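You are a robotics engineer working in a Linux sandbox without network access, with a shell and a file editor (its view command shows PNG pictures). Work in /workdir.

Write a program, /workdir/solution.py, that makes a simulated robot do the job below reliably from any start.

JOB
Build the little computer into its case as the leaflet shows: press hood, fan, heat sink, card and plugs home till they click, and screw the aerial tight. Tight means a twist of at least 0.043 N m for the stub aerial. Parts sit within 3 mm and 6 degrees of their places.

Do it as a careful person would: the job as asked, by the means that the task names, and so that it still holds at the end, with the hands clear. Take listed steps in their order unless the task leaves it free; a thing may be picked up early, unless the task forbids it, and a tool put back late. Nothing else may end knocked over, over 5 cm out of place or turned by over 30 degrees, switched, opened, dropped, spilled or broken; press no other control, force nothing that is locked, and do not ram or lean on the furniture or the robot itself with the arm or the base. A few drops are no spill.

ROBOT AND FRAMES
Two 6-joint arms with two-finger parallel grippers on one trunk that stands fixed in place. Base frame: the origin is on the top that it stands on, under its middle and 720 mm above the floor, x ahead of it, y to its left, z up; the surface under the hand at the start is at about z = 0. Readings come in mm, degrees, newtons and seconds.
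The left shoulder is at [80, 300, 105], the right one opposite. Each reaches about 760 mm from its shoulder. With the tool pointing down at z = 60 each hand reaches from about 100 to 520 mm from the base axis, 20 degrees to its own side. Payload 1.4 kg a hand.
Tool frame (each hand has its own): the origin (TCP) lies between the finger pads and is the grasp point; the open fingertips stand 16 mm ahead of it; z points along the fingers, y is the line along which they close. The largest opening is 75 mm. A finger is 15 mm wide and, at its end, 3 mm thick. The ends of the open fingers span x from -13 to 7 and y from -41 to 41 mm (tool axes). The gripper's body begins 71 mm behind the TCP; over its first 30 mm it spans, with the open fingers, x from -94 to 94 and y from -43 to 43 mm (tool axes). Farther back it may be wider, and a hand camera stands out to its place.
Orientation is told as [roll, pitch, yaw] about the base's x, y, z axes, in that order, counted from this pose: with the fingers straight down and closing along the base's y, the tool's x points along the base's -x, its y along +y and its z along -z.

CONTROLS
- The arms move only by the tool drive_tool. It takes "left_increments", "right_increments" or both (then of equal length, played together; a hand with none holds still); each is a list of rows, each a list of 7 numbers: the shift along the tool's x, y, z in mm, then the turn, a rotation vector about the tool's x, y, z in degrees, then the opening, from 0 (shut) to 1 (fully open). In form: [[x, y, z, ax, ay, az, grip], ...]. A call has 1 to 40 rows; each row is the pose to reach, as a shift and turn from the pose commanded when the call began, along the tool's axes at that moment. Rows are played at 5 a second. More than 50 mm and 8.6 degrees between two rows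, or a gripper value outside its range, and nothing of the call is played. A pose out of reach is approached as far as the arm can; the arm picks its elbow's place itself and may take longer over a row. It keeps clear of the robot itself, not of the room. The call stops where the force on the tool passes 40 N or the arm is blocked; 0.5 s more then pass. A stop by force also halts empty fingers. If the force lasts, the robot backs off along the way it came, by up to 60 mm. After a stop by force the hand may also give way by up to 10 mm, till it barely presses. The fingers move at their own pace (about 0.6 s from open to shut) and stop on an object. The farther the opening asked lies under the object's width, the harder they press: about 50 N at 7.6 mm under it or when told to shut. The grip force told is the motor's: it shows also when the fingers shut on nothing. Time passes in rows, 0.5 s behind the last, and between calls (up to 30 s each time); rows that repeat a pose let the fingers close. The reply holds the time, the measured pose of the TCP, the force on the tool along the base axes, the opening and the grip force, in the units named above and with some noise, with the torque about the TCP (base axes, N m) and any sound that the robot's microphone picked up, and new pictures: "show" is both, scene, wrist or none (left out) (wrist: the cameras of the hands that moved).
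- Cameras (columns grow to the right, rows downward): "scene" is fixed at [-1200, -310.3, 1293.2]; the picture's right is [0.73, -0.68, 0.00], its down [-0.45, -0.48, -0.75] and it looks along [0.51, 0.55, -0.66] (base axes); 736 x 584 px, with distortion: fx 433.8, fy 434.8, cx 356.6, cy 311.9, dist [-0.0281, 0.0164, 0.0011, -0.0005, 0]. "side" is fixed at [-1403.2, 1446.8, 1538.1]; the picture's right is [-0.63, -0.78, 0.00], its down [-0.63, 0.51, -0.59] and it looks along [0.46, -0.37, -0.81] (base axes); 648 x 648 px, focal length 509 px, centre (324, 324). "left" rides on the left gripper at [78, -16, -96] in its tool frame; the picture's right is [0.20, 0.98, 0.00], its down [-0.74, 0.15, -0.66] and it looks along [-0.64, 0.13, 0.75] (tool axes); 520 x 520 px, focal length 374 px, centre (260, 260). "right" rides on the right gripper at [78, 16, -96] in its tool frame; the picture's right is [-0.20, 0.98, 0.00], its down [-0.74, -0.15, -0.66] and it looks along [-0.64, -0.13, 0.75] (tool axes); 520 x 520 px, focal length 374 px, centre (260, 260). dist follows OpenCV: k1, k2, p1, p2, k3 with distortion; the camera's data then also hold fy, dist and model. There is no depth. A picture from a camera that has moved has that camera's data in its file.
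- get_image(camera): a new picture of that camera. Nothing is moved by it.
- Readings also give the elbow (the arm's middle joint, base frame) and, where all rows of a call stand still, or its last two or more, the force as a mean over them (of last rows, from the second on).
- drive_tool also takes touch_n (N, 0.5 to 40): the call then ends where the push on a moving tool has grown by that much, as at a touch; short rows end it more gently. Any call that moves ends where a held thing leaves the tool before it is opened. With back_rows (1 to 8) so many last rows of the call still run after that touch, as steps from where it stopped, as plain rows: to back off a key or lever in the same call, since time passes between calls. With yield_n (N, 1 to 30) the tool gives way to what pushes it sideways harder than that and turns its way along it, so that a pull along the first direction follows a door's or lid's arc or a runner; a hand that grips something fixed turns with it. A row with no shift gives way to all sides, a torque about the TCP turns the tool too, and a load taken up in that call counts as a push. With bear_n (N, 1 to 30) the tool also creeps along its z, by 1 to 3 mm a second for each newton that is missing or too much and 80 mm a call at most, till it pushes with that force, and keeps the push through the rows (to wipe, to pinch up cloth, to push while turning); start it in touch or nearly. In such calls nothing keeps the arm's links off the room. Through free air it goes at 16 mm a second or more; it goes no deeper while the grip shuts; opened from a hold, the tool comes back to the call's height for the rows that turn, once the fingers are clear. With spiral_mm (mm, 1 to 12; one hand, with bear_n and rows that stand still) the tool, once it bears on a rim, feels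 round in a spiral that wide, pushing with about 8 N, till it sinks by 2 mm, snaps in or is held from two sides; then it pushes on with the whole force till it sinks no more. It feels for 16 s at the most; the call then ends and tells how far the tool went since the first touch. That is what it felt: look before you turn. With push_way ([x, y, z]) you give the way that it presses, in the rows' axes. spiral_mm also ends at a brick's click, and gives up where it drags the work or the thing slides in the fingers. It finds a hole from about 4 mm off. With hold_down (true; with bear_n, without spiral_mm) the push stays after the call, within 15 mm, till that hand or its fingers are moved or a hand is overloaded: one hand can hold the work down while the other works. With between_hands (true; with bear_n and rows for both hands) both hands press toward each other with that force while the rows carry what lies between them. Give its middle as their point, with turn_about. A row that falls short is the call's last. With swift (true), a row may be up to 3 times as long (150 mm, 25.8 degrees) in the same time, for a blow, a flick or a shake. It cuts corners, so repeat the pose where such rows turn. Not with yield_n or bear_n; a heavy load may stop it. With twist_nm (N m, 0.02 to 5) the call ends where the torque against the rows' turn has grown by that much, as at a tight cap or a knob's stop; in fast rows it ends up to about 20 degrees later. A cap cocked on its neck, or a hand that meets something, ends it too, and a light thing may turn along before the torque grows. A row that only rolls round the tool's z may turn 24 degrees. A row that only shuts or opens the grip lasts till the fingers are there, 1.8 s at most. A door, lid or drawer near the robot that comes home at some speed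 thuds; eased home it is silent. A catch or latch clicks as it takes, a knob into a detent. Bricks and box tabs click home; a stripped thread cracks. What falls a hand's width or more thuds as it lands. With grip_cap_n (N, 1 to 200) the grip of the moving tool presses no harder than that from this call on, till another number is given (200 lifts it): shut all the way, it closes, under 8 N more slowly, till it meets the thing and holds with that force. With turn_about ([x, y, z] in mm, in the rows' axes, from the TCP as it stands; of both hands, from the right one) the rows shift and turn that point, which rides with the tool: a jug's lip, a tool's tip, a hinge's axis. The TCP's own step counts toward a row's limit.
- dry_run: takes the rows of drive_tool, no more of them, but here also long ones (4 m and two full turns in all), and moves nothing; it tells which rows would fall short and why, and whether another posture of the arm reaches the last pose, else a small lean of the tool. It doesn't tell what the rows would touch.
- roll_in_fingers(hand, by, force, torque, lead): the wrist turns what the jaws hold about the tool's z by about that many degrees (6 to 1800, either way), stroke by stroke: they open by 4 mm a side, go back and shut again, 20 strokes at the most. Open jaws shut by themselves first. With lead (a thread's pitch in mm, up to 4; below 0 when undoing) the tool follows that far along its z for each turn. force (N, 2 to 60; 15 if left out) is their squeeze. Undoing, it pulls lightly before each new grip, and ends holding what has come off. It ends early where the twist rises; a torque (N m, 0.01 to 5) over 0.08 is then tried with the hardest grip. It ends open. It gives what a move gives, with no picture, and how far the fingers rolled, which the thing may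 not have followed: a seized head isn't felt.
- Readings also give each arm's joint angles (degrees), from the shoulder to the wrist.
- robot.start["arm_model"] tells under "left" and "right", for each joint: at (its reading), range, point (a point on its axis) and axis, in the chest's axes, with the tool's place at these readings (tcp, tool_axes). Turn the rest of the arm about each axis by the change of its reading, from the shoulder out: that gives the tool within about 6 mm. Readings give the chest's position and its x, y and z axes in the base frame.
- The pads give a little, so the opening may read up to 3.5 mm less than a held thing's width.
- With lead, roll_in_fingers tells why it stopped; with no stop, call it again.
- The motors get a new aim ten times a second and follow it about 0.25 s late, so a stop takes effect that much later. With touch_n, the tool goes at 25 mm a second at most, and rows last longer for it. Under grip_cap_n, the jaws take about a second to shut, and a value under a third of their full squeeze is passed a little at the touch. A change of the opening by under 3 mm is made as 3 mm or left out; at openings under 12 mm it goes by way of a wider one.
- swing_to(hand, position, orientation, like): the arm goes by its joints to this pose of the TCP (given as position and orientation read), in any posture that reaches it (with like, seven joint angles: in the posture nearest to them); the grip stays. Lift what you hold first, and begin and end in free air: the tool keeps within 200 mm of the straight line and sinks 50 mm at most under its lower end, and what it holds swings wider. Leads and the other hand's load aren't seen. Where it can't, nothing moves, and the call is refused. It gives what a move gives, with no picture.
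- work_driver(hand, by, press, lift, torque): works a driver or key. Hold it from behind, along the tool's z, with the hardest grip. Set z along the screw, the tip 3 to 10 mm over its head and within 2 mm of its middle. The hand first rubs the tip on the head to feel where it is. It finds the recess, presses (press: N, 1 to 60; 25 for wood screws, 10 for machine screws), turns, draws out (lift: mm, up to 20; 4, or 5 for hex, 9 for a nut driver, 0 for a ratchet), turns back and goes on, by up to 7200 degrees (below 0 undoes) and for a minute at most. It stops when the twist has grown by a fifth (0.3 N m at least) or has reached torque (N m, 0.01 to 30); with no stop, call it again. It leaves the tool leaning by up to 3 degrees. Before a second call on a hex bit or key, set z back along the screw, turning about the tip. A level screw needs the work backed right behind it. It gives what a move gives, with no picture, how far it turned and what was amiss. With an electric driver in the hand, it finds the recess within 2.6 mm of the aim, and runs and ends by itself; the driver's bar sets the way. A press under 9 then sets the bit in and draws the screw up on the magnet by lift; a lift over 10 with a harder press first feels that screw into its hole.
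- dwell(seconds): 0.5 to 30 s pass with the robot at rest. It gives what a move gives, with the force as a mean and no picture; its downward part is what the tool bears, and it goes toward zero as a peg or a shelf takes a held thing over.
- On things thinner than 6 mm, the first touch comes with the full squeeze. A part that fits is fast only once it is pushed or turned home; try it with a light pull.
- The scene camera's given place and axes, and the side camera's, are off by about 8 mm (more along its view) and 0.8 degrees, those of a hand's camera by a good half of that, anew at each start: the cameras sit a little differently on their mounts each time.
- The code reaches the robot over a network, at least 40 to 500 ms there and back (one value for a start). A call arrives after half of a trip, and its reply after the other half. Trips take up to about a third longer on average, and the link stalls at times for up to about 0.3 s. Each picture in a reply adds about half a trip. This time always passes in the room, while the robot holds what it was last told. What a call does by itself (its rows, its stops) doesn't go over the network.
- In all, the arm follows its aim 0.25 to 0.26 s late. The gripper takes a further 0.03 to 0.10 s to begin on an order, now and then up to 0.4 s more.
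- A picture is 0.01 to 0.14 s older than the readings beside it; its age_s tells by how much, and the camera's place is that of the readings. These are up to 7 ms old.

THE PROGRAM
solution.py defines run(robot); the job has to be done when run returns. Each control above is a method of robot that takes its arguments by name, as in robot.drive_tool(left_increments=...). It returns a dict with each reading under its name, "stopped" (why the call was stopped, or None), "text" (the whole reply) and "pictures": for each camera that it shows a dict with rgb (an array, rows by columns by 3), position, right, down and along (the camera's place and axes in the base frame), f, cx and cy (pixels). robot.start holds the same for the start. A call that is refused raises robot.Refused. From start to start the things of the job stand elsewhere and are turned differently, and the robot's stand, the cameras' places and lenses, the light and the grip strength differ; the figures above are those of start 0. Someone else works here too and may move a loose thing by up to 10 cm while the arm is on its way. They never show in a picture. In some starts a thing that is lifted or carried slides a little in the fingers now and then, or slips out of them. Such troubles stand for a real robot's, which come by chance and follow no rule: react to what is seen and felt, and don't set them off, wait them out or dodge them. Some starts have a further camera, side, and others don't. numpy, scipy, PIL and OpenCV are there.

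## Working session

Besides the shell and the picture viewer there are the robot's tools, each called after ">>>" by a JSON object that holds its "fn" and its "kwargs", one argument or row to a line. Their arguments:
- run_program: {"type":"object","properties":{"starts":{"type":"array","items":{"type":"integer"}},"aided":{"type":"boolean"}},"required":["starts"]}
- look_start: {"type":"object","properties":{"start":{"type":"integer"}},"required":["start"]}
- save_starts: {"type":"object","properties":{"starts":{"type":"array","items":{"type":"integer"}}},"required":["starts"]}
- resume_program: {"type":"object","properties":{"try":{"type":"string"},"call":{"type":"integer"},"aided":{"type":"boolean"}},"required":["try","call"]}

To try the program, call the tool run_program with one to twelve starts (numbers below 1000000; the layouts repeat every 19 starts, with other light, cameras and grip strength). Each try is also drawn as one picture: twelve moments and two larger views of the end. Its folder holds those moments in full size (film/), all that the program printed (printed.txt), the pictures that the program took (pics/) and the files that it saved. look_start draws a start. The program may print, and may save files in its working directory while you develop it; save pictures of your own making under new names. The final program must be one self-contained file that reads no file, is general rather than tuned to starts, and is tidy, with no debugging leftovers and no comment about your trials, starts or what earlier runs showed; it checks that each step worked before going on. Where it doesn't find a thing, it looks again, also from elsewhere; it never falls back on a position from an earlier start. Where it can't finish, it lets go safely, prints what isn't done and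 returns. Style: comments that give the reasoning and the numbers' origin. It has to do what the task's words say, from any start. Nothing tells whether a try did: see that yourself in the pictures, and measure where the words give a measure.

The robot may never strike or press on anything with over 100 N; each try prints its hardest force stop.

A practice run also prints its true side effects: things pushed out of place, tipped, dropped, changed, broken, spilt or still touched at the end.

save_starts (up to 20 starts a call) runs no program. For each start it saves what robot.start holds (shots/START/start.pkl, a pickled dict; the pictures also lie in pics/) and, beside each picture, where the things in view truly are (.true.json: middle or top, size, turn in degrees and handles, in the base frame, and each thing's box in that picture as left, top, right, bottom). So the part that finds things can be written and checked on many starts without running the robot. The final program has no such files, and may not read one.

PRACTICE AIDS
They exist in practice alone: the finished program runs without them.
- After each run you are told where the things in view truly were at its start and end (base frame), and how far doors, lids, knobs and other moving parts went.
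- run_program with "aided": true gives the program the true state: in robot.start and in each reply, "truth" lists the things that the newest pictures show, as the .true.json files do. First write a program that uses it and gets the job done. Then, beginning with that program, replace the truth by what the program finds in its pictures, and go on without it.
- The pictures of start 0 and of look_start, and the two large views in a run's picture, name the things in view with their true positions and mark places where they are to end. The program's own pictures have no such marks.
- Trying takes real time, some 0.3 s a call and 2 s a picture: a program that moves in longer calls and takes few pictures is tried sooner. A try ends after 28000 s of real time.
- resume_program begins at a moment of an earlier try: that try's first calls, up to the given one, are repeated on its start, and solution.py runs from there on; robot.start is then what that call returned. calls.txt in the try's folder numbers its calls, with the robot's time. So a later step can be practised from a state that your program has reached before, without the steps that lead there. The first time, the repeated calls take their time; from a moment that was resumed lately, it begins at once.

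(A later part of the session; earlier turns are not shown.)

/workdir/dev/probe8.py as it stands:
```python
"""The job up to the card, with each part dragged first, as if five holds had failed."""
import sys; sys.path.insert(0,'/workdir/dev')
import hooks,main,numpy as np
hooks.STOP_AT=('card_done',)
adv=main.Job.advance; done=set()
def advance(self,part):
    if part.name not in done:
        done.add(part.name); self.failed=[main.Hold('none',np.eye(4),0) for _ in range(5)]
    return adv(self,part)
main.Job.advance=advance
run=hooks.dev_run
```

```bash
cd /workdir; sed -n 1,185p src/p5_find.py; sed -n 1,119p src/p5z_seek.py
```

```text
# ---------------------------------------------------------------------------------------------
# Finding things. Colours are given as Picture.tint gives them: a mean, and how widely it varies.

TABLE = (0, 0, 0), (0.06, 0.08, 0.7)
GREY = (-0.12, 0.29, -0.3), (0.07, 0.1, 0.45)
DARK = (-0.12, 0.27, -0.6), (0.12, 0.15, 0.6)
YELLOW = (-0.05, -0.4, 0.3), (0.1, 0.25, 0.5)
PURPLE = (0.06, 0.48, -0.3), (0.12, 0.13, 0.5)
TEAL = (-0.78, 0.27, 0), (0.25, 0.11, 0.7)
COPPER = (0.38, -0.1, -0.1), (0.18, 0.15, 0.6)
ORANGE = (0.55, -0.37, -0.1), (0.17, 0.23, 0.6)
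GREEN = (-0.62, -0.08, -0.3), (0.28, 0.22, 0.7)
RED = (0.97, 0.08, -0.3), (0.23, 0.23, 0.7)
WOOD = (0.15, -0.06, 0), (0.07, 0.09, 0.5)
WHITE = (-0.1, 0.22, 0.85), (0.08, 0.12, 0.4)
COLOURS = {"board": [PURPLE], "heat sink": [COPPER], "card": [GREEN, DARK], "hood": [TEAL],
           "fan": [ORANGE, DARK], "aerial": [DARK], "receiver": [WHITE], "stick": [RED]}


def dots(xs, ys):
    return np.array(list(itertools.product(xs, ys)), float)


def rim(width, depth):
    return np.delete(dots((-width / 2, 0, width / 2), (-depth / 2, 0, depth / 2)), 4, 0)


# How each thing looks from above: a colour, a height, and where at that height it shows.
PATTERNS = {
    "base": ((GREY, 10, rim(134, 84)), (YELLOW, 10, dots((-26.3, 26.3), [-38.5])), (TABLE, 0, rim(175, 125))),
    "holder": ((RED, 66, dots((-33, -23), [-20])), (WOOD, 12, rim(92, 62)), (TABLE, 0, rim(135, 105))),
    "board": ((PURPLE, 2, rim(74, 46)), (TABLE, 0, rim(108, 76))),
    "heat sink": ((COPPER, 16, dots((-6, 0, 6), (-6, 0, 6))), (TABLE, 6, circle(56, 8))),
    "card": ((GREEN, 23, dots((-12, -4, 4, 12), [0])), (DARK, 10, dots((-8, 8), [0])),
             (TABLE, 12, dots((-28, 28), [0])), (TABLE, 12, dots((-10, 10), (-20, 20)))),
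    "hood": ((TEAL, 38, np.r_[dots((-50, 3, 50), (-22, 0, 22)), dots((-35, -18), [18])]), (TABLE, 25, rim(150, 100))),
    "fan": ((ORANGE, 13, circle(9, 4)), (DARK, 15, rim(27, 27)), (TABLE, 6, circle(70, 8))),
}


class Finder(Cell):
    GRID = 2.5    # of the search for a pattern
    FOUND = 0.3   # the least merit of a sighting; other things and the leaflet's drawings stay under it
    # Postures that look down from about 380 mm. The hand hides a third of each picture, so they
    # overlap well; a second round looks from elsewhere. A wall may stand beside the table, so they
    # keep within 150 mm of the shoulder's side, and the outer ones serve only work that lies out there.
    ROUNDS = ([(45, -20, 105, 75, 50, 90), (22, -20, 105, 75, 50, 100), (0, -20, 105, 82, 50, 90), (-15, -20, 105, 82, 70, 90),
               (-15, -30, 112, 82, 70, 110), (60, -20, 105, 82, 130, -110), (30, -30, 112, 82, 110, -110)],
              [(30, -20, 105, 75, 50, 110), (0, -20, 105, 75, 50, 110), (-15, -20, 105, 75, 70, 110),
               (75, -20, 105, 82, 130, -90), (45, -20, 105, 82, 130, -90), (15, -20, 105, 82, 115, -90)])
    OUTER = [(turn, -20, 105, 75, 55, 90) for turn in (-45, -75, -105)]

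    def __init__(self, robot):
        super().__init__(robot)
        self.merits = dict.fromkeys(PARTS, 0.0)  # of each thing's best sighting; 0 while it is to be found

    def hosts(self, name):
        """What the part stands on, from the table up."""
        parent = self.belief.parent.get(name, "holder" if name in IN_HOLDER else "table")
        return self.hosts(parent) + [parent] if parent in PARTS else []

    def root(self, name):
        return (self.hosts(name) + [name])[0]

    def match_pattern(self, side, picture, name):
        """How well a thing's pattern fits somewhere on the table (0 to 1), and where."""
        eye = self.belief.where(side + " eye")
        centre = eye[:2, 3] - eye[:2, 2] * eye[2, 3] / eye[2, 2]
        steps, pad = self.GRID * np.arange(-170, 171), 46
        places = centre + np.stack(np.meshgrid(steps, steps, indexing="ij"), -1)
        size, layers, best = len(steps) - 2 * pad, [], (0.0, None)
        for colour, height, points in PATTERNS[name]:
            seen = carry(inv(eye), np.dstack([places, np.full(places.shape[:2], height)]))
            layers.append((picture.sample(picture.likeness(colour), picture.project(seen)) * picture.inside(seen), points))
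        for yaw in range(0, 360 // len(PARTS[name].turns), 10):
            total = 1
            for layer, points in layers:
                shifts = np.round(points @ flat(yaw=yaw)[:2, :2].T / self.GRID).astype(int) + pad
                total = total * sum(layer[i:i + size, j:j + size] for i, j in shifts) / len(points)
            i, j = np.unravel_index(total.argmax(), total.shape)
            if total[i, j] > best[0]:
                best = total[i, j], flat(*places[i + pad, j + pad], 0, yaw)
        return best[0] ** (1 / len(layers)), best[1]

    def sight(self, side, picture, name):
        """Looks for a thing anywhere in the picture, by colour first and then by its edges."""
        belief, shape, eye = self.belief, PARTS[name].shape, side + " eye"
        likeness, guess = self.match_pattern(side, picture, name)
        if likeness < 0.45:
            return
        # The guess lies on the right ray whatever the camera's error: only distance and tilt are in doubt.
        table, slopes = belief.relative(eye, "table")
        slopes, at = adjoint(inv(guess)) @ slopes, table @ guess
        doubt, ray = np.diag(slopes @ belief.cov @ slopes.T), np.r_[unit(inv(at)[:3, 3]), 0, 0, 0]
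        cov = np.diag([16, 16, 0.1, doubt[3], doubt[4], (300 / shape.radius) ** 2]) + 1.5 * doubt[2] * np.outer(ray, ray)
        others = self.hiders(side, name)[-1:] + [(PARTS[rider].shape, at @ belief.relative(name, rider)[0], 3)
                                                for rider in self.known() if name in self.hosts(rider)]
        turns = HALVES if name in ("hood", "board") else (0,)  # their patterns hardly tell their ends apart
        fit = max((picture.search(shape, at @ flat(yaw=turn), cov, others) for turn in turns), key=lambda fit: fit.score)
        merit, same = likeness * fit.score, False
        print(f"   sight {name} {likeness:.2f} {fit.score:.2f}", (belief.where(eye) @ fit.at)[:3, 3].round())  #D
        if merit < self.FOUND:
            return
        if self.merits[name]:
            seen = min((fit.at @ flat(yaw=turn) for turn in PARTS[name].turns), key=lambda m: abs(diff(table @ belief.where(name), m)[5]))
            apart = diff(table @ belief.where(name), seen)
            same = norm(apart[:2]) < 12 + 3.5 * np.sqrt(doubt[0] + doubt[1]) and abs(apart[5]) < 20
        if same:
            fit = picture.fit(shape, seen, seen, cov, others, (1, 0.8))
        elif merit > self.merits[name]:
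            self.stand_on_table(name, inv(table) @ fit.at, 60)
        else:
            return
        belief.learn(eye, name, fit, 2 * self.floor_of(name, fit.at))
        self.merits[name] = max(self.merits[name], merit)

    def stand_on_table(self, name, at, doubt):
        yaw = np.degrees(np.arctan2(at[1, 0], at[0, 0]))
        self.belief.put(name, "table", flat(*at[:2, 3], 0, yaw), (doubt, doubt, 0.3, 0.15, 0.15, doubt / 2))
        self.fallen.pop(name, None)
        for plug, place in IN_HOLDER.items():
            if name == "holder" and plug not in self.belief.parent:
                self.belief.put(plug, "holder", flat(*place), (0.5, 0.5, 0.3, 0.7, 0.7, 1.5))

    def wanted(self):
        """The things that stand upright on the table by themselves, or may do so."""
        loose = [name for name in PATTERNS if self.belief.parent.get(name, "table") == "table"]
        return [name for name in loose if name not in self.fallen or not self.merits[name]]

    def span(self, beyond):
        """The y so far beyond the outermost things. Only near them is there sure to be table; a wall has its colour too."""
        ys = [self.belief.where(name)[1, 3] for name in self.known()]
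        return min(ys) - beyond, max(ys) + beyond

    def sweep(self, side, postures):
        """Looks for the things from each posture; returns what map_clutter needs of each view."""
        views = []
        self.park(OTHER[side])
        for joints in np.array(postures, float):
            self.travel(side, joints, grip=0, show="wrist")
            picture = self.picture(side)
            self.robot.note("survey", side=side)  #D
            views.append((side, self.arms[side].joints, Lens(self.arms[side].reply["pictures"][side]), picture.bare()))
            for name in self.wanted():
                self.sight(side, picture, name)
        return views

    def survey(self):
        """Sweeps both hand cameras over the table, to find the things and the room between them."""
        views = []
        self.merits = {name: min(merit, self.FOUND) for name, merit in self.merits.items()}
        for postures in self.ROUNDS:
            views += self.sweep("left", postures) + self.sweep("right", postures)
            aside = self.belief.where("base")[1, 3] if self.merits["base"] else 0
            if abs(aside) > 200:
                views += self.sweep("left" if aside > 0 else "right", self.OUTER)
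            if all(self.merits[name] for name in self.wanted()):
                break
        self.map_clutter(views)

    def map_clutter(self, views):
        """Wherever no view shows bare table and no known thing stands, something else does. It is
        taken to rise from its rim as steeply as the leaflets on their stands."""
        floor = np.dstack([self.MAP, np.zeros(self.MAP.shape[:2])])
        votes = np.zeros(self.MAP.shape[:2])
        for side, joints, lens, mask in views:
            mount, on_hand = self.belief.local[side + " eye"], carry(inv(self.belief.tool_at(side, joints)), floor)
            seen = carry(inv(mount), on_hand)
            in_view = lens.inside(seen)
            in_view[in_view] = ~hand_shape(0).hides(mount[:3, 3], on_hand[in_view], 4)
            # Each thing hides some table behind it, so a view of bare table counts for more.
            votes += in_view * (3.0 * lens.sample(mask, lens.project(seen), cv2.INTER_NEAREST) - 1)
        bare = np.uint8(votes > 0)
        for name in self.known():
            outline = cv2.convexHull(np.int32(np.transpose(self.cells(carry(self.belief.where(name), PARTS[name].shape.sparse))[::-1])))
            cv2.fillConvexPoly(bare, outline, 1)
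            cv2.polylines(bare, [outline], True, 1, 5)
        covered = cv2.morphologyEx(1 - bare, cv2.MORPH_OPEN, np.ones((2, 2)))
        # The leaflets stand well ahead and face the robot: all along their sides they rise with x from their foot.
        rows = np.arange(len(covered))[:, None]
        foot = np.maximum.accumulate(np.where(cv2.morphologyEx(covered, cv2.MORPH_OPEN, np.ones((25, 25))), 0, rows))
        depth = 5 * np.maximum(cv2.distanceTransform(covered, cv2.DIST_L2, 3), (rows - foot) * (self.MAP[foot, 0, 0] > 250))
        self.clutter = np.where(covered, np.minimum(20 + 1.3 * depth, 200), -np.inf)


# ---------------------------------------------------------------------------------------------
# Finding a part that has fallen: it may lie any way up, or lean on something.

class Search:
    """One picture, searched for a part in any pose. Poses are to the camera."""

    def __init__(self, picture, eye, part, others):
        self.picture, self.eye, self.part, self.shape, self.others = picture, eye, part, part.shape, others
        self.colours = [picture.likeness(colour) for colour in COLOURS[part.name]]

    def hidden(self, points, things):
        return np.any([shape.hides(inv(at)[:3, 3], carry(inv(at), points), 2) for shape, at, _ in things], 0)

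    def weight(self, at, pixels):
        """What a match of the edges is worth: more for long edges with the right colours between them,
        less for a pose in the air or in the table, and little for one behind or inside another thing."""
        inner = carry(at, 0.4 * self.shape.middle + 0.6 * self.shape.sparse)
        tints = np.concatenate([self.picture.sample(colour, self.picture.project(inner)[None]) for colour in self.colours])
        tint = min(tints.max(0).mean() + 0.1, 0.6) * (1 + tints.max(1).min()) / 2
        grounded = np.interp(self.shape.heights(self.eye @ at)[0], (-25, -5, 5, 50), (0.5, 1, 1, 0.7))
        hidden = self.hidden(carry(at, self.shape.middle[None]), self.others[:-1]).any()
        return np.sqrt(pixels) * tint * grounded * (0.3 if hidden else 1)

    def evidence(self, fit):
        return (fit.score - 0.3) * self.weight(fit.at, fit.pixels) if fit.score else 0.0

    def rate(self, at, reach):
        k = self.picture.visible(self.shape, at, self.others)
        votes, at = self.picture.slide(self.shape, at, np.diag([1, 1, 1, 1e-6, 1e-6, 1e-6]), k, reach, 80)
        return votes * self.weight(at, self.picture.lines(self.shape, at, k)[3].sum()), at

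    def patches(self):
        """The places up to 330 mm away, on the table or on a known thing, that show one of the part's colours."""
        pixels, half = dots(*(range(10, size - 5, 10) for size in self.picture.size)), min(self.shape.high - self.shape.low) / 2
        rays = np.c_[(pixels - self.picture.centre) / self.picture.focal, np.ones(len(pixels))]
        points = rays * ((half - self.eye[2, 3]) / np.minimum(rays @ self.eye[2, :3], -0.2))[:, None]
        likeness = self.picture.sample(cv2.blur(np.max(self.colours, 0), (15, 15)), pixels[None])[0]
        likeness *= (norm(points) < 330) & ~self.hidden(points, self.others[-1:])
        while likeness.max() > 0.4:
            near = norm(points - points[likeness.argmax()]) < max(self.shape.radius, 25)
            nearer = np.outer(np.arange(1, 0.6, -0.02), np.average(points, 0, likeness * near))
            yield carry(self.eye, nearer[self.hidden(nearer, self.others).argmin()]) - (0, 0, half)
            likeness *= ~near

    def lying(self):
        """The part flat on the table on each of its faces, at yaws that move its ends by about 5 mm."""
        distinct, stride = 360 // len(self.part.turns), min(int(300 / self.shape.radius), 12)
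        faces = [(pose(turn=(tilt, 0, 0)), distinct) for tilt in (0, 180)]
        faces += [(pose(turn=(90, 0, 0)) @ flat(yaw=roll), 360) for roll in range(0, distinct, 90)]
        return [flat(yaw=yaw) @ self.shape.resting(face) for face, yaws in faces for yaw in range(0, yaws, stride)]

    def leaders(self, rated, count):
        """The best few poses that differ from each other."""
        kept, middle = [], pose(self.shape.middle)
        for merit, at in sorted(rated, key=lambda pair: -pair[0]):
            if len(kept) < count and all((norm(diff(other @ middle, at @ middle).reshape(2, 3)) > (6, 12)).any() for _, other in kept):
                kept.append((merit, at))
        return kept

    def best(self):
        """Slides each flat pose over each patch; the best are tilted in ever finer steps, and then fitted."""
        lying, turns = self.lying(), [unit(np.array(turn)) for turn in itertools.product((-1, 0, 1), repeat=3) if any(turn)]
        rated = [self.rate(inv(self.eye) @ pose(place) @ at, int(15 + self.shape.radius)) for place in self.patches() for at in lying]
        for angle, count in ((14, 8), (10, 6), (5, 5), (2.5, 4)):
            rated = self.leaders(rated, count)
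            for _, at in list(rated):
                middle = carry(at, self.shape.middle)
                moves = [about(middle, angle * turn) for turn in turns] + [pose(middle * s) for s in (-0.05, 0.05)]
                rated += [self.rate(move @ at, 8) for move in moves]
        fits = [self.near(at, 2, 5) for _, at in self.leaders(rated, 4)]
        self.fits = sorted(fits + [NO_FIT], key=lambda fit: -self.evidence(fit))  #D
        return max(fits, key=self.evidence, default=NO_FIT)

    def near(self, at, shift, turn):
        """The best fit within about so many mm and degrees of a pose."""
        ray, to_origin = np.r_[unit(inv(at)[:3, 3] - self.shape.middle), 0, 0, 0], adjoint(pose(self.shape.middle))
        cov = np.diag(np.repeat([shift ** 2, turn ** 2], 3)) + 36 * np.outer(ray, ray)
        return self.picture.search(self.shape, at, to_origin @ cov @ to_origin.T, self.others)


class Seeker(Finder):
    SIGN = 2.3  # the least evidence that is worth a second look; true sightings give 2.7 to 12

    def __init__(self, robot):
        super().__init__(robot)
        self.missed = set()  # the things that have been missed before

    def middle_of(self, name):
        return carry(self.belief.where(name), PARTS[name].shape.middle)

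    def lay(self, name, at):
        """Takes a part to lie at about this pose. One with nothing beside it to lean on must lie
        flat on the table, which tells its distance far better than its size in a picture does."""
        shape = PARTS[name].shape
        low, bed = shape.heights(at)[0], shape.settled(at)
        alone = all(gap(shape, bed, *other, 3) >= 3 for other in self.obstacles([name]))
        self.fallen[name] = low > (12 if alone else 6) or norm(diff(at, bed)[3:]) > (25 if alone else 7)
        at = flat(z=0 if low > 6 else -low) @ at if self.fallen[name] else bed
        if PARTS[name].turns == ROUND:  # with its x level, as the fingers must close
            at = at @ flat(yaw=np.degrees(np.arctan2(-at[2, 0], at[2, 1])))
        self.belief.put(name, "table", at, np.zeros(6))
        self.belief.loosen(name, self.on_table(name, (8, 8, 6 if low > 6 else 2.5, 6, 6, 6) if self.fallen[name] else (8, 8, 0.3, 0.5, 0.5, 6)))

    def fall(self, name):
        """Notes that a part has got away from where it was."""
        self.lay(name, flat(*self.middle_of(name)[:2]) @ PARTS[name].shape.resting(pose(turn=(90, 0, 0))))
        self.merits[name] = 0.0

    def lose(self, name, why=None):
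        """Notes that a thing has to be looked for. A part that is missed again may have been knocked over."""
        name = self.root(name)
        if name in self.missed and name in COLOURS:
            self.fall(name)
        self.missed.add(name)
        self.merits[name] = 0.0
        return Missing(why or f"the {name} is not where it was")
```

```bash
cd /workdir; grep -a -A60 "DRAG card" runs/046_start582/verbose.txt | cut -c1-190 | head -70; grep -a -A12 "DRAG board" runs/046_start582/verbose.txt | cut -c1-150
```

```text
DRAG card right 0 [ 0. 60.  0.]
   see 1625 card 0.61 px 503 innov [ 1.17 -1.01 -1.6  -0.3  -0.25  0.25] own [ 0.03 -0.07 -0.01 -0.01 -0.01  0.05] 0.14s 
  hover [ -4.71  -0.31 -53.12   0.65  -1.    -0.22] [ 0.8  -0.52 -0.01 -0.91  0.12  0.76]
   see 1628 card 0.59 px 574 innov [-0.31 -2.05 -1.68 -0.23 -0.11  0.21] own [-0.07 -0.08 -0.02  0.   -0.02  0.05] 0.13s 
  hover [ 1.65 -0.88  0.11  0.57  1.21  0.02] [-0.17  1.13 -0.29  0.44  0.16 -0.22]
   see 1630 card 0.62 px 599 innov [ 0.06 -1.46 -1.68 -0.03 -0.18  0.1 ] own [-0.06 -0.06 -0.02  0.01 -0.02  0.02] 0.14s 
  down [-0.75  0.16 -1.62 -0.4  -0.9   0.21] [-0.15 -1.12 -0.02  0.08 -0.02 -0.01] [2.4, -0.2, 2.2]
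  relaxed [1.0, 1.7, -0.6]
Trouble with the card: no hand could take the card where it lay.
   sight base 0.57 0.75 [189.  35.   1.]
   sight holder 0.88 0.74 [ 283. -182.   -2.]
   sight card 0.81 0.25 [ 152. -272.   -0.]
   sight fan 0.98 0.80 [136. -92.  -0.]
   sight base 0.86 0.73 [191.  35.  -0.]
   sight holder 0.77 0.61 [ 284. -181.   -1.]
   sight card 0.62 0.25 [438. -96.   0.]
   sight hood 0.50 0.17 [345.  79.  -0.]
   sight fan 0.97 0.79 [136. -92.  -0.]
   sight base 0.93 0.73 [191.  35.   1.]
   sight card 0.62 0.22 [578.  48.   0.]
   sight hood 0.79 0.84 [332. 158.   2.]
   sight fan 0.81 0.80 [136. -92.  -0.]
   sight base 0.49 0.09 [237. 348.   0.]
   sight card 0.54 0.20 [305. 147.  -0.]
   sight hood 0.78 0.10 [309. 166.  -1.]
   sight base 0.49 0.18 [246. 515.  -0.]
   sight holder 0.55 0.05 [321. 534.  -0.]
   sight card 0.59 0.28 [302. 123.  -0.]
   sight hood 0.85 0.74 [331. 157.   0.]
   sight base 0.47 0.08 [169. 269.  -0.]
   sight holder 0.65 0.30 [ 283. -157.   -2.]
   sight card 0.56 0.25 [439. -58.   0.]
   sight hood 0.96 0.85 [332. 158.   1.]
   sight fan 0.87 0.00 [290. 193. 385.]
   sight base 0.47 0.10 [178. 274.  -0.]
   sight holder 0.71 0.02 [ 284. -124.   -0.]
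   sight card 0.60 0.30 [303. 207.  -0.]
   sight hood 0.86 0.70 [332. 159.  -1.]
   sight base 0.77 0.67 [190.  36.   2.]
   sight card 0.79 0.00 [104. -54. 392.]
   sight hood 0.75 0.68 [333. 158.  -0.]
   sight fan 0.94 0.68 [135. -91.  -0.]
   sight base 0.93 0.62 [192.  34.  -0.]
   sight card 0.74 0.00 [214. -86. 399.]
   sight hood 0.73 0.16 [303. 130.  -0.]
   sight fan 0.96 0.62 [136. -92.  -0.]
   sight base 0.87 0.76 [191.  35.   0.]
   sight holder 0.66 0.04 [ 228. -144.   -0.]
   sight card 0.81 0.00 [ 261. -157.  391.]
   sight fan 0.94 0.71 [136. -92.  -1.]
   sight holder 0.77 0.73 [ 283. -182.   -2.]
   sight card 0.89 0.31 [ 163. -287.    0.]
   sight holder 0.84 0.75 [ 283. -181.   -2.]
   sight card 0.89 0.32 [ 163. -287.    0.]
   sight base 0.49 0.00 [ 279. -189.  393.]
   sight card 0.89 0.21 [ 162. -282.   -0.]
   sight hood 0.70 0.24 [301. 130.  -2.]
   sight fan 0.46 0.38 [569.  13.  -2.]
   sight base 0.46 0.00 [ 126. -158.    0.]
   sight card 0.94 0.47 [ 161. -291.   -0.]
   sight hood 0.74 0.00 [ 279. -328.  352.]
DRAG board left 0 [60.  0.  0.]
   see 248 board 0.70 px 1810 innov [-1.51  0.11  0.48  0.32  0.49 -0.18] own [-0.18 -0.06  0.01  0.06  0.05 -0.1 ] 0.24s 
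  hover [ -1.99   1.84 -59.04  -0.61   1.08   0.04] [-0.59  0.13  0.07 -0.19  0.5  -0.62]
   see 251 board 0.73 px 1906 innov [-0.29  0.31 -0.22  0.02  0.09 -0.12] own [ 0.05  0.04 -0.02  0.    0.   -0.02] 0.26s 
  hover [ 0.53  1.8   1.49 -0.65  0.4  -0.21] [-0.04  0.53  0.12  0.04  0.36  0.11]
   see 253 board 0.73 px 2069 innov [ 0.09  0.18 -0.15  0.13 -0.09  0.12] own [ 0.01 -0.04 -0.01  0.01 -0.01  0.01] 0.27s 
  down [-1.86 -1.75 -1.48  0.54 -0.3  -0.23] [-0.06  0.01 -0.29 -0.14 -0.4   0.04] [1.0, -0.5, 2.1]
  relaxed [0.9, -2.3, 0.2]
Trouble with the board: no hand could take the board where it lay.
   sight base 0.47 0.13 [190. -65.   2.]
   sight holder 0.90 0.73 [ 283. -181.   -3.]
   sight board 0.74 0.69 [ 36. 152.   0.]
   sight heat sink 0.78 0.22 [136. -84.   0.]
```

```bash
cd /workdir; f() { grep -av '^   see\|^   sight' runs/$1/verbose.txt; }; echo == 601; f 046_start601 | grep -a -A200 "heat_done" | grep -av "spot\|SWAY" | cut -c1-190 | head -42; echo == 598;  f 046_start598 | grep -a -A300 "heat_done" | grep -av "spot\|SWAY\|hover\|relaxed" | cut -c1-170 | head -70
```

```text
== 601
STATE 2050 heat_done t 1438.7 cpu 243.7
PLAN card right 33 20 table -15.7
  hover [ -3.49   0.67 -51.28  -1.57  -4.92  -1.29] [ 0.31 -0.4   1.14 -0.8  -0.59  0.2 ]
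Trouble with the card: the card is not where it was.
DRAG card right 0 [ 0. 60.  0.]
  hover [ -3.9   -2.18 -50.45   0.5   -0.95   0.22] [-0.03 -0.9   0.71 -1.17 -0.02  0.2 ]
  hover [ 2.29 -0.69  0.22  0.36  0.77  0.43] [-0.08  0.44 -0.06  0.5   0.16  0.22]
  hover [-0.11 -0.72 -2.04  0.24  0.21 -0.15] [-0.08  0.29 -0.51  0.56  0.06 -0.24]
  down [-0.08 -0.94 -0.55  0.06 -0.08 -0.12] [-0.17  0.06 -0.1   0.15 -0.06 -0.16] [2.0, -1.8, 2.5]
  relaxed [1.3, 0.7, -0.4]
Trouble with the card: no hand could take the card where it lay.
   [2581 drive_tool t=1836.9] None ["right hand out of reach, approached as far as the arm can: row 15 (row 15: the arm would meet the robot's body; short by 7.0 mm and 0.0 degrees)"]
Trouble with the card: the right arm was stopped: out of reach.
PLAN card right 33 10 table -13.8
Trouble with the card: the card is not where it was.
  examined [12. 12. 12.] [(array([ 146., -281.,    3.]), 97), (array([ 149., -284.,   -1.]), 98), (array([ 146., -281.,    3.]), 98)]
FOUND card [ 147. -280.    3.] 97 -0.1 ([140.0, -283.0, 3.0], 97)
PLAN card right 33 126 table -46.3 tilt 97
  hover [ -4.52   0.56 -83.08  -3.96 -13.24  -1.63] [ 0.16  0.56 -0.45  0.43 -0.14 -0.16]
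  hover [ 6.55  3.09 -5.34 -0.48  1.56 -1.05] [ 0.27 -0.13 -1.12  2.3  -1.03 -1.03]
  hover [ 5.22  1.87 -5.49 -0.16  0.93 -0.85] [ 0.48 -0.52 -0.92  2.1  -0.77 -0.58]
  hover [ 5.35  0.99 -5.19 -0.35  0.92 -0.5 ] [ 0.05 -0.74 -0.66  2.07 -0.71 -0.57]
  hover [ 4.74  1.23 -5.32 -0.27  0.92 -0.44] [ 0.13 -0.52 -0.83  2.02 -0.65 -0.5 ]
  hover [ 6.01  0.26 -4.64 -0.01  0.94 -0.84] [ 0.33 -0.79 -0.56  2.08 -0.51 -0.72]
  hover [ 4.96  0.7  -5.11  0.04  0.76 -0.63] [ 0.35 -0.59 -0.8   2.05 -0.4  -0.48]
  hover [ 5.11  1.   -5.32 -0.18  1.13 -0.4 ] [ 0.1  -0.33 -0.88  2.16 -0.61 -0.52]
  hover [ 5.25  0.   -4.73 -0.22  0.94 -0.74] [-0.   -0.63 -0.62  2.   -0.52 -0.88]
  hover [ 6.15 -0.11 -4.28  0.02  1.06 -0.72] [ 0.23 -0.69 -0.5   2.06 -0.41 -0.7 ]
Trouble with the card: the fingers do not get round the card.
Trouble with the card: no free way for the right arm.
Trouble with the card: no free way for the right arm.
Trouble with the card: no free way for the right arm.
Trouble with the card: no free way for the right arm.
Trouble with the card: no free way for the right arm.
Trouble with the card: no free way for the right arm.
Trouble with the card: no free way for the right arm.
Giving up: the card has failed twelve times.
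While clearing the hands: no free way for the right arm.
Not done: the card is not in its place; the hood is not in its place; the fan is not in its place; the aerial is not in its place; the receiver is not in its place; the stick is not in its p
END 3028 2504.0 861.873705269
== 598
STATE 309 heat_done t 450.5 cpu 62.3
DRAG card right 0 [ -0. -60.   0.]
  down [ 1.4   0.34 -2.73 -0.07  0.14  0.18] [-0.11 -0.17 -0.43  0.79 -0.1  -0.01] [4.0, 1.5, 5.4]
  down [ 1.28  0.3  -2.33 -0.08  0.05  0.29] [-0.03 -0.33 -0.23  0.61  0.    0.07] [2.4, 0.6, 7.1]
Trouble with the card: no hand could take the card where it lay.
PLAN card right 4.7 0 board -1.5
Trouble with the card: the card is not where it was.
  examined [17.3 17.  17. ] [(array([ 231., -247.,    7.]), 93), (array([ 229., -247.,    6.]), 97), (array([ 230., -249.,    8.]), 96)]
FOUND card [ 230. -248.    4.] 97 0.0 ([244.0, -251.0, 3.0], 97)
DRAG card right 97 [ -0. -60.   0.]
  down [ 0.87 -0.27 -1.08 -0.   -0.36  0.25] [-0.14 -0.06 -0.24  0.32  0.25  0.06] [0.6, -0.4, 5.2]
Trouble with the card: no hand could take the card where it lay.
  examined [17.4 17.3 17.3] [(array([ 231., -250.,    4.]), 96), (array([ 229., -248.,    6.]), 95), (array([ 230., -250.,    8.]), 96)]
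FOUND card [ 230. -249.    4.] 97 0.0 ([244.0, -252.0, 3.0], 97)
DRAG card right 97 [ -0. -60.   0.]
  down [ 1.87 -0.65 -1.22  0.31  0.49  0.3 ] [-0.02 -0.1  -0.25  0.63 -0.1  -0.02] [2.9, 0.0, 3.5]
Trouble with the card: no hand could take the card where it lay.
  examined [17.2 17.3 17.3] [(array([ 232., -251.,    3.]), 98), (array([ 229., -250.,    6.]), 97), (array([ 229., -251.,    8.]), 97)]
FOUND card [ 230. -251.    3.] 97 0.0 ([244.0, -254.0, 3.0], 97)
DRAG card right 97 [ -0. -60.   0.]
  down [ 2.86 -0.38 -0.8   0.31  0.4   0.35] [-0.01 -0.08  0.06  0.52 -0.02 -0.01] [1.3, 0.9, 2.0]
  down [ 2.8  -0.34 -0.62  0.22  0.45  0.02] [-0.07  0.04 -0.01  0.45  0.08  0.  ] [-0.1, -0.9, -0.1]
Trouble with the card: no hand could take the card where it lay.
  examined [17.8 17.8 17.8] [(array([ 230., -254.,    4.]), 95), (array([ 230., -252.,    4.]), 96), (array([ 230., -254.,    7.]), 97)]
FOUND card [ 230. -254.    3.] 97 -0.0 ([244.0, -257.0, 3.0], 97)
DRAG card right 97 [ -0. -60.   0.]
  down [ 2.3  -0.44 -0.83  0.37  0.63  0.02] [-0.11  0.07 -0.14  0.62 -0.1  -0.06] [-0.1, 0.6, 3.5]
Trouble with the card: no hand could take the card where it lay.
  examined [17.8 17.9 17.7] [(array([ 231., -256.,    4.]), 96), (array([ 230., -255.,    5.]), 95), (array([ 230., -256.,    6.]), 96)]
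FOUND card [ 230. -256.    3.] 97 -0.0 ([244.0, -258.0, 3.0], 97)
DRAG card right 97 [ -0. -60.   0.]
  down [ 1.79 -0.19 -0.64  0.26  0.36 -0.24] [-0.12 -0.02 -0.06  0.38 -0.08 -0.16] [0.1, 0.2, 1.7]
Trouble with the card: no hand could take the card where it lay.
  examined [17.7 17.8 17.7] [(array([ 231., -258.,    4.]), 95), (array([ 230., -256.,    4.]), 94), (array([ 230., -257.,    7.]), 96)]
FOUND card [ 230. -258.    3.] 97 0.0 ([244.0, -260.0, 3.0], 97)
DRAG card right 89 [ 30. -52.   0.]
  down [-0.52 -0.14 -1.36 -0.03 -0.21 -0.19] [-0.16 -0.27 -0.18  0.23 -0.1  -0.33] [3.2, -1.5, 1.5]
Trouble with the card: no hand could take the card where it lay.
  examined [18.  17.5 17.6] [(array([ 231., -259.,    5.]), 93), (array([ 230., -259.,    6.]), 97), (array([ 230., -259.,    6.]), 95)]
FOUND card [ 230. -259.    3.] 97 -0.1 ([245.0, -262.0, 3.0], 97)
DRAG card right 88 [ 30. -52.   0.]
  down [-0.2  -0.38 -1.42 -0.03 -0.11 -0.27] [-0.15 -0.23 -0.17  0.23  0.02 -0.4 ] [3.6, -1.6, -0.4]
Trouble with the card: no hand could take the card where it lay.
  examined [18.1 18.1 18.1] [(array([ 231., -260.,    5.]), 93), (array([ 230., -260.,    4.]), 95), (array([ 230., -260.,    7.]), 95)]
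FOUND card [ 230. -260.    3.] 97 -0.0 ([245.0, -263.0, 3.0], 97)
DRAG card right 89 [ 30. -52.   0.]
  down [-0.18  0.63 -0.47 -0.35 -0.14  0.14] [-0.11 -0.1  -0.13  0.25 -0.06 -0.1 ] [1.3, -2.5, 2.5]
Trouble with the card: no hand could take the card where it lay.
  examined [18.4 18.3 18.2] [(array([ 231., -261.,    4.]), 93), (array([ 230., -260.,    4.]), 95), (array([ 230., -261.,    6.]), 96)]
FOUND card [ 230. -261.    3.] 97 -0.0 ([245.0, -264.0, 3.0], 97)
PLAN card right 33 98 table -24.5 tilt 97
  down [ 2.74 -0.55 -2.48 -0.09  1.19  0.36] [-0.12  0.15 -0.54  1.19 -0.08 -0.02] [1.4, 0.0, 7.5]
  down [ 3.02 -0.33 -2.69  0.11  0.8   0.32] [-0.19 -0.34 -0.28  1.03  0.04  0.03] [3.6, 0.3, 2.1]
   WIDE card
  lifted 31.7 [-1.76  1.91 -3.02  8.79  3.76  1.62] [-0.27 -0.05  0.    0.08  0.02 -0.17]
STATE 847 card_picked t 1315.2 cpu 308.6
Trouble with the card: the card has turned in the fingers.
PLAN card right 33 107 table -0.6 tilt 66
  set down 2 [-0.   2.5  1.2 -0.9 -0.3 -0.3] 9.2
  examined [15. 15.] [(array([ 328., -325.,    9.]), 97), (array([ 328., -327.,    6.]), 98)]
FOUND card [ 328. -327.    3.] 97 0.0 ([344.0, -328.0, 3.0], 97)
PLAN card right 33 63 table -68.0 tilt 9
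   [983 drive_tool t=1465.8] stopped in row 5 (right hand): the force on the tool passed its limit at 40 N (the readings are from after the stop); the commanded pose is n
Trouble with the card: the right arm was stopped: stopped in row 5 (right hand): the force on the tool passed its limit at 40 N (the readings are from after the stop); th
Giving up: the card has failed twelve times.
Not done: the card is not in its place; the hood is not in its place; the fan is not in its place; the aerial is not in its place; the receiver is not in its place; the s
END 991 1475.4 352.1234465
```

```bash
cd /workdir; ls; wc -l src/*; cat solution.py | head -5; ls runs | tail -15
```

```text
dev
pics
runs
shots
solution.py
src
start0
   113 src/p0_head.py
   246 src/p1_shapes.py
   200 src/p2_vision.py
   323 src/p3_arm.py
   343 src/p4_cell.py
   185 src/p5_find.py
   190 src/p5z_seek.py
   255 src/p6_plan.py
   457 src/p7_job.py
  2312 total
import sys; sys.path.insert(0,'/workdir/dev')
from probe8 import run
045_start506
045_start525
045_start544
046_start570
046_start571
046_start577
046_start579
046_start580
046_start582
046_start583
046_start584
046_start585
046_start598
046_start601
046_start620
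```

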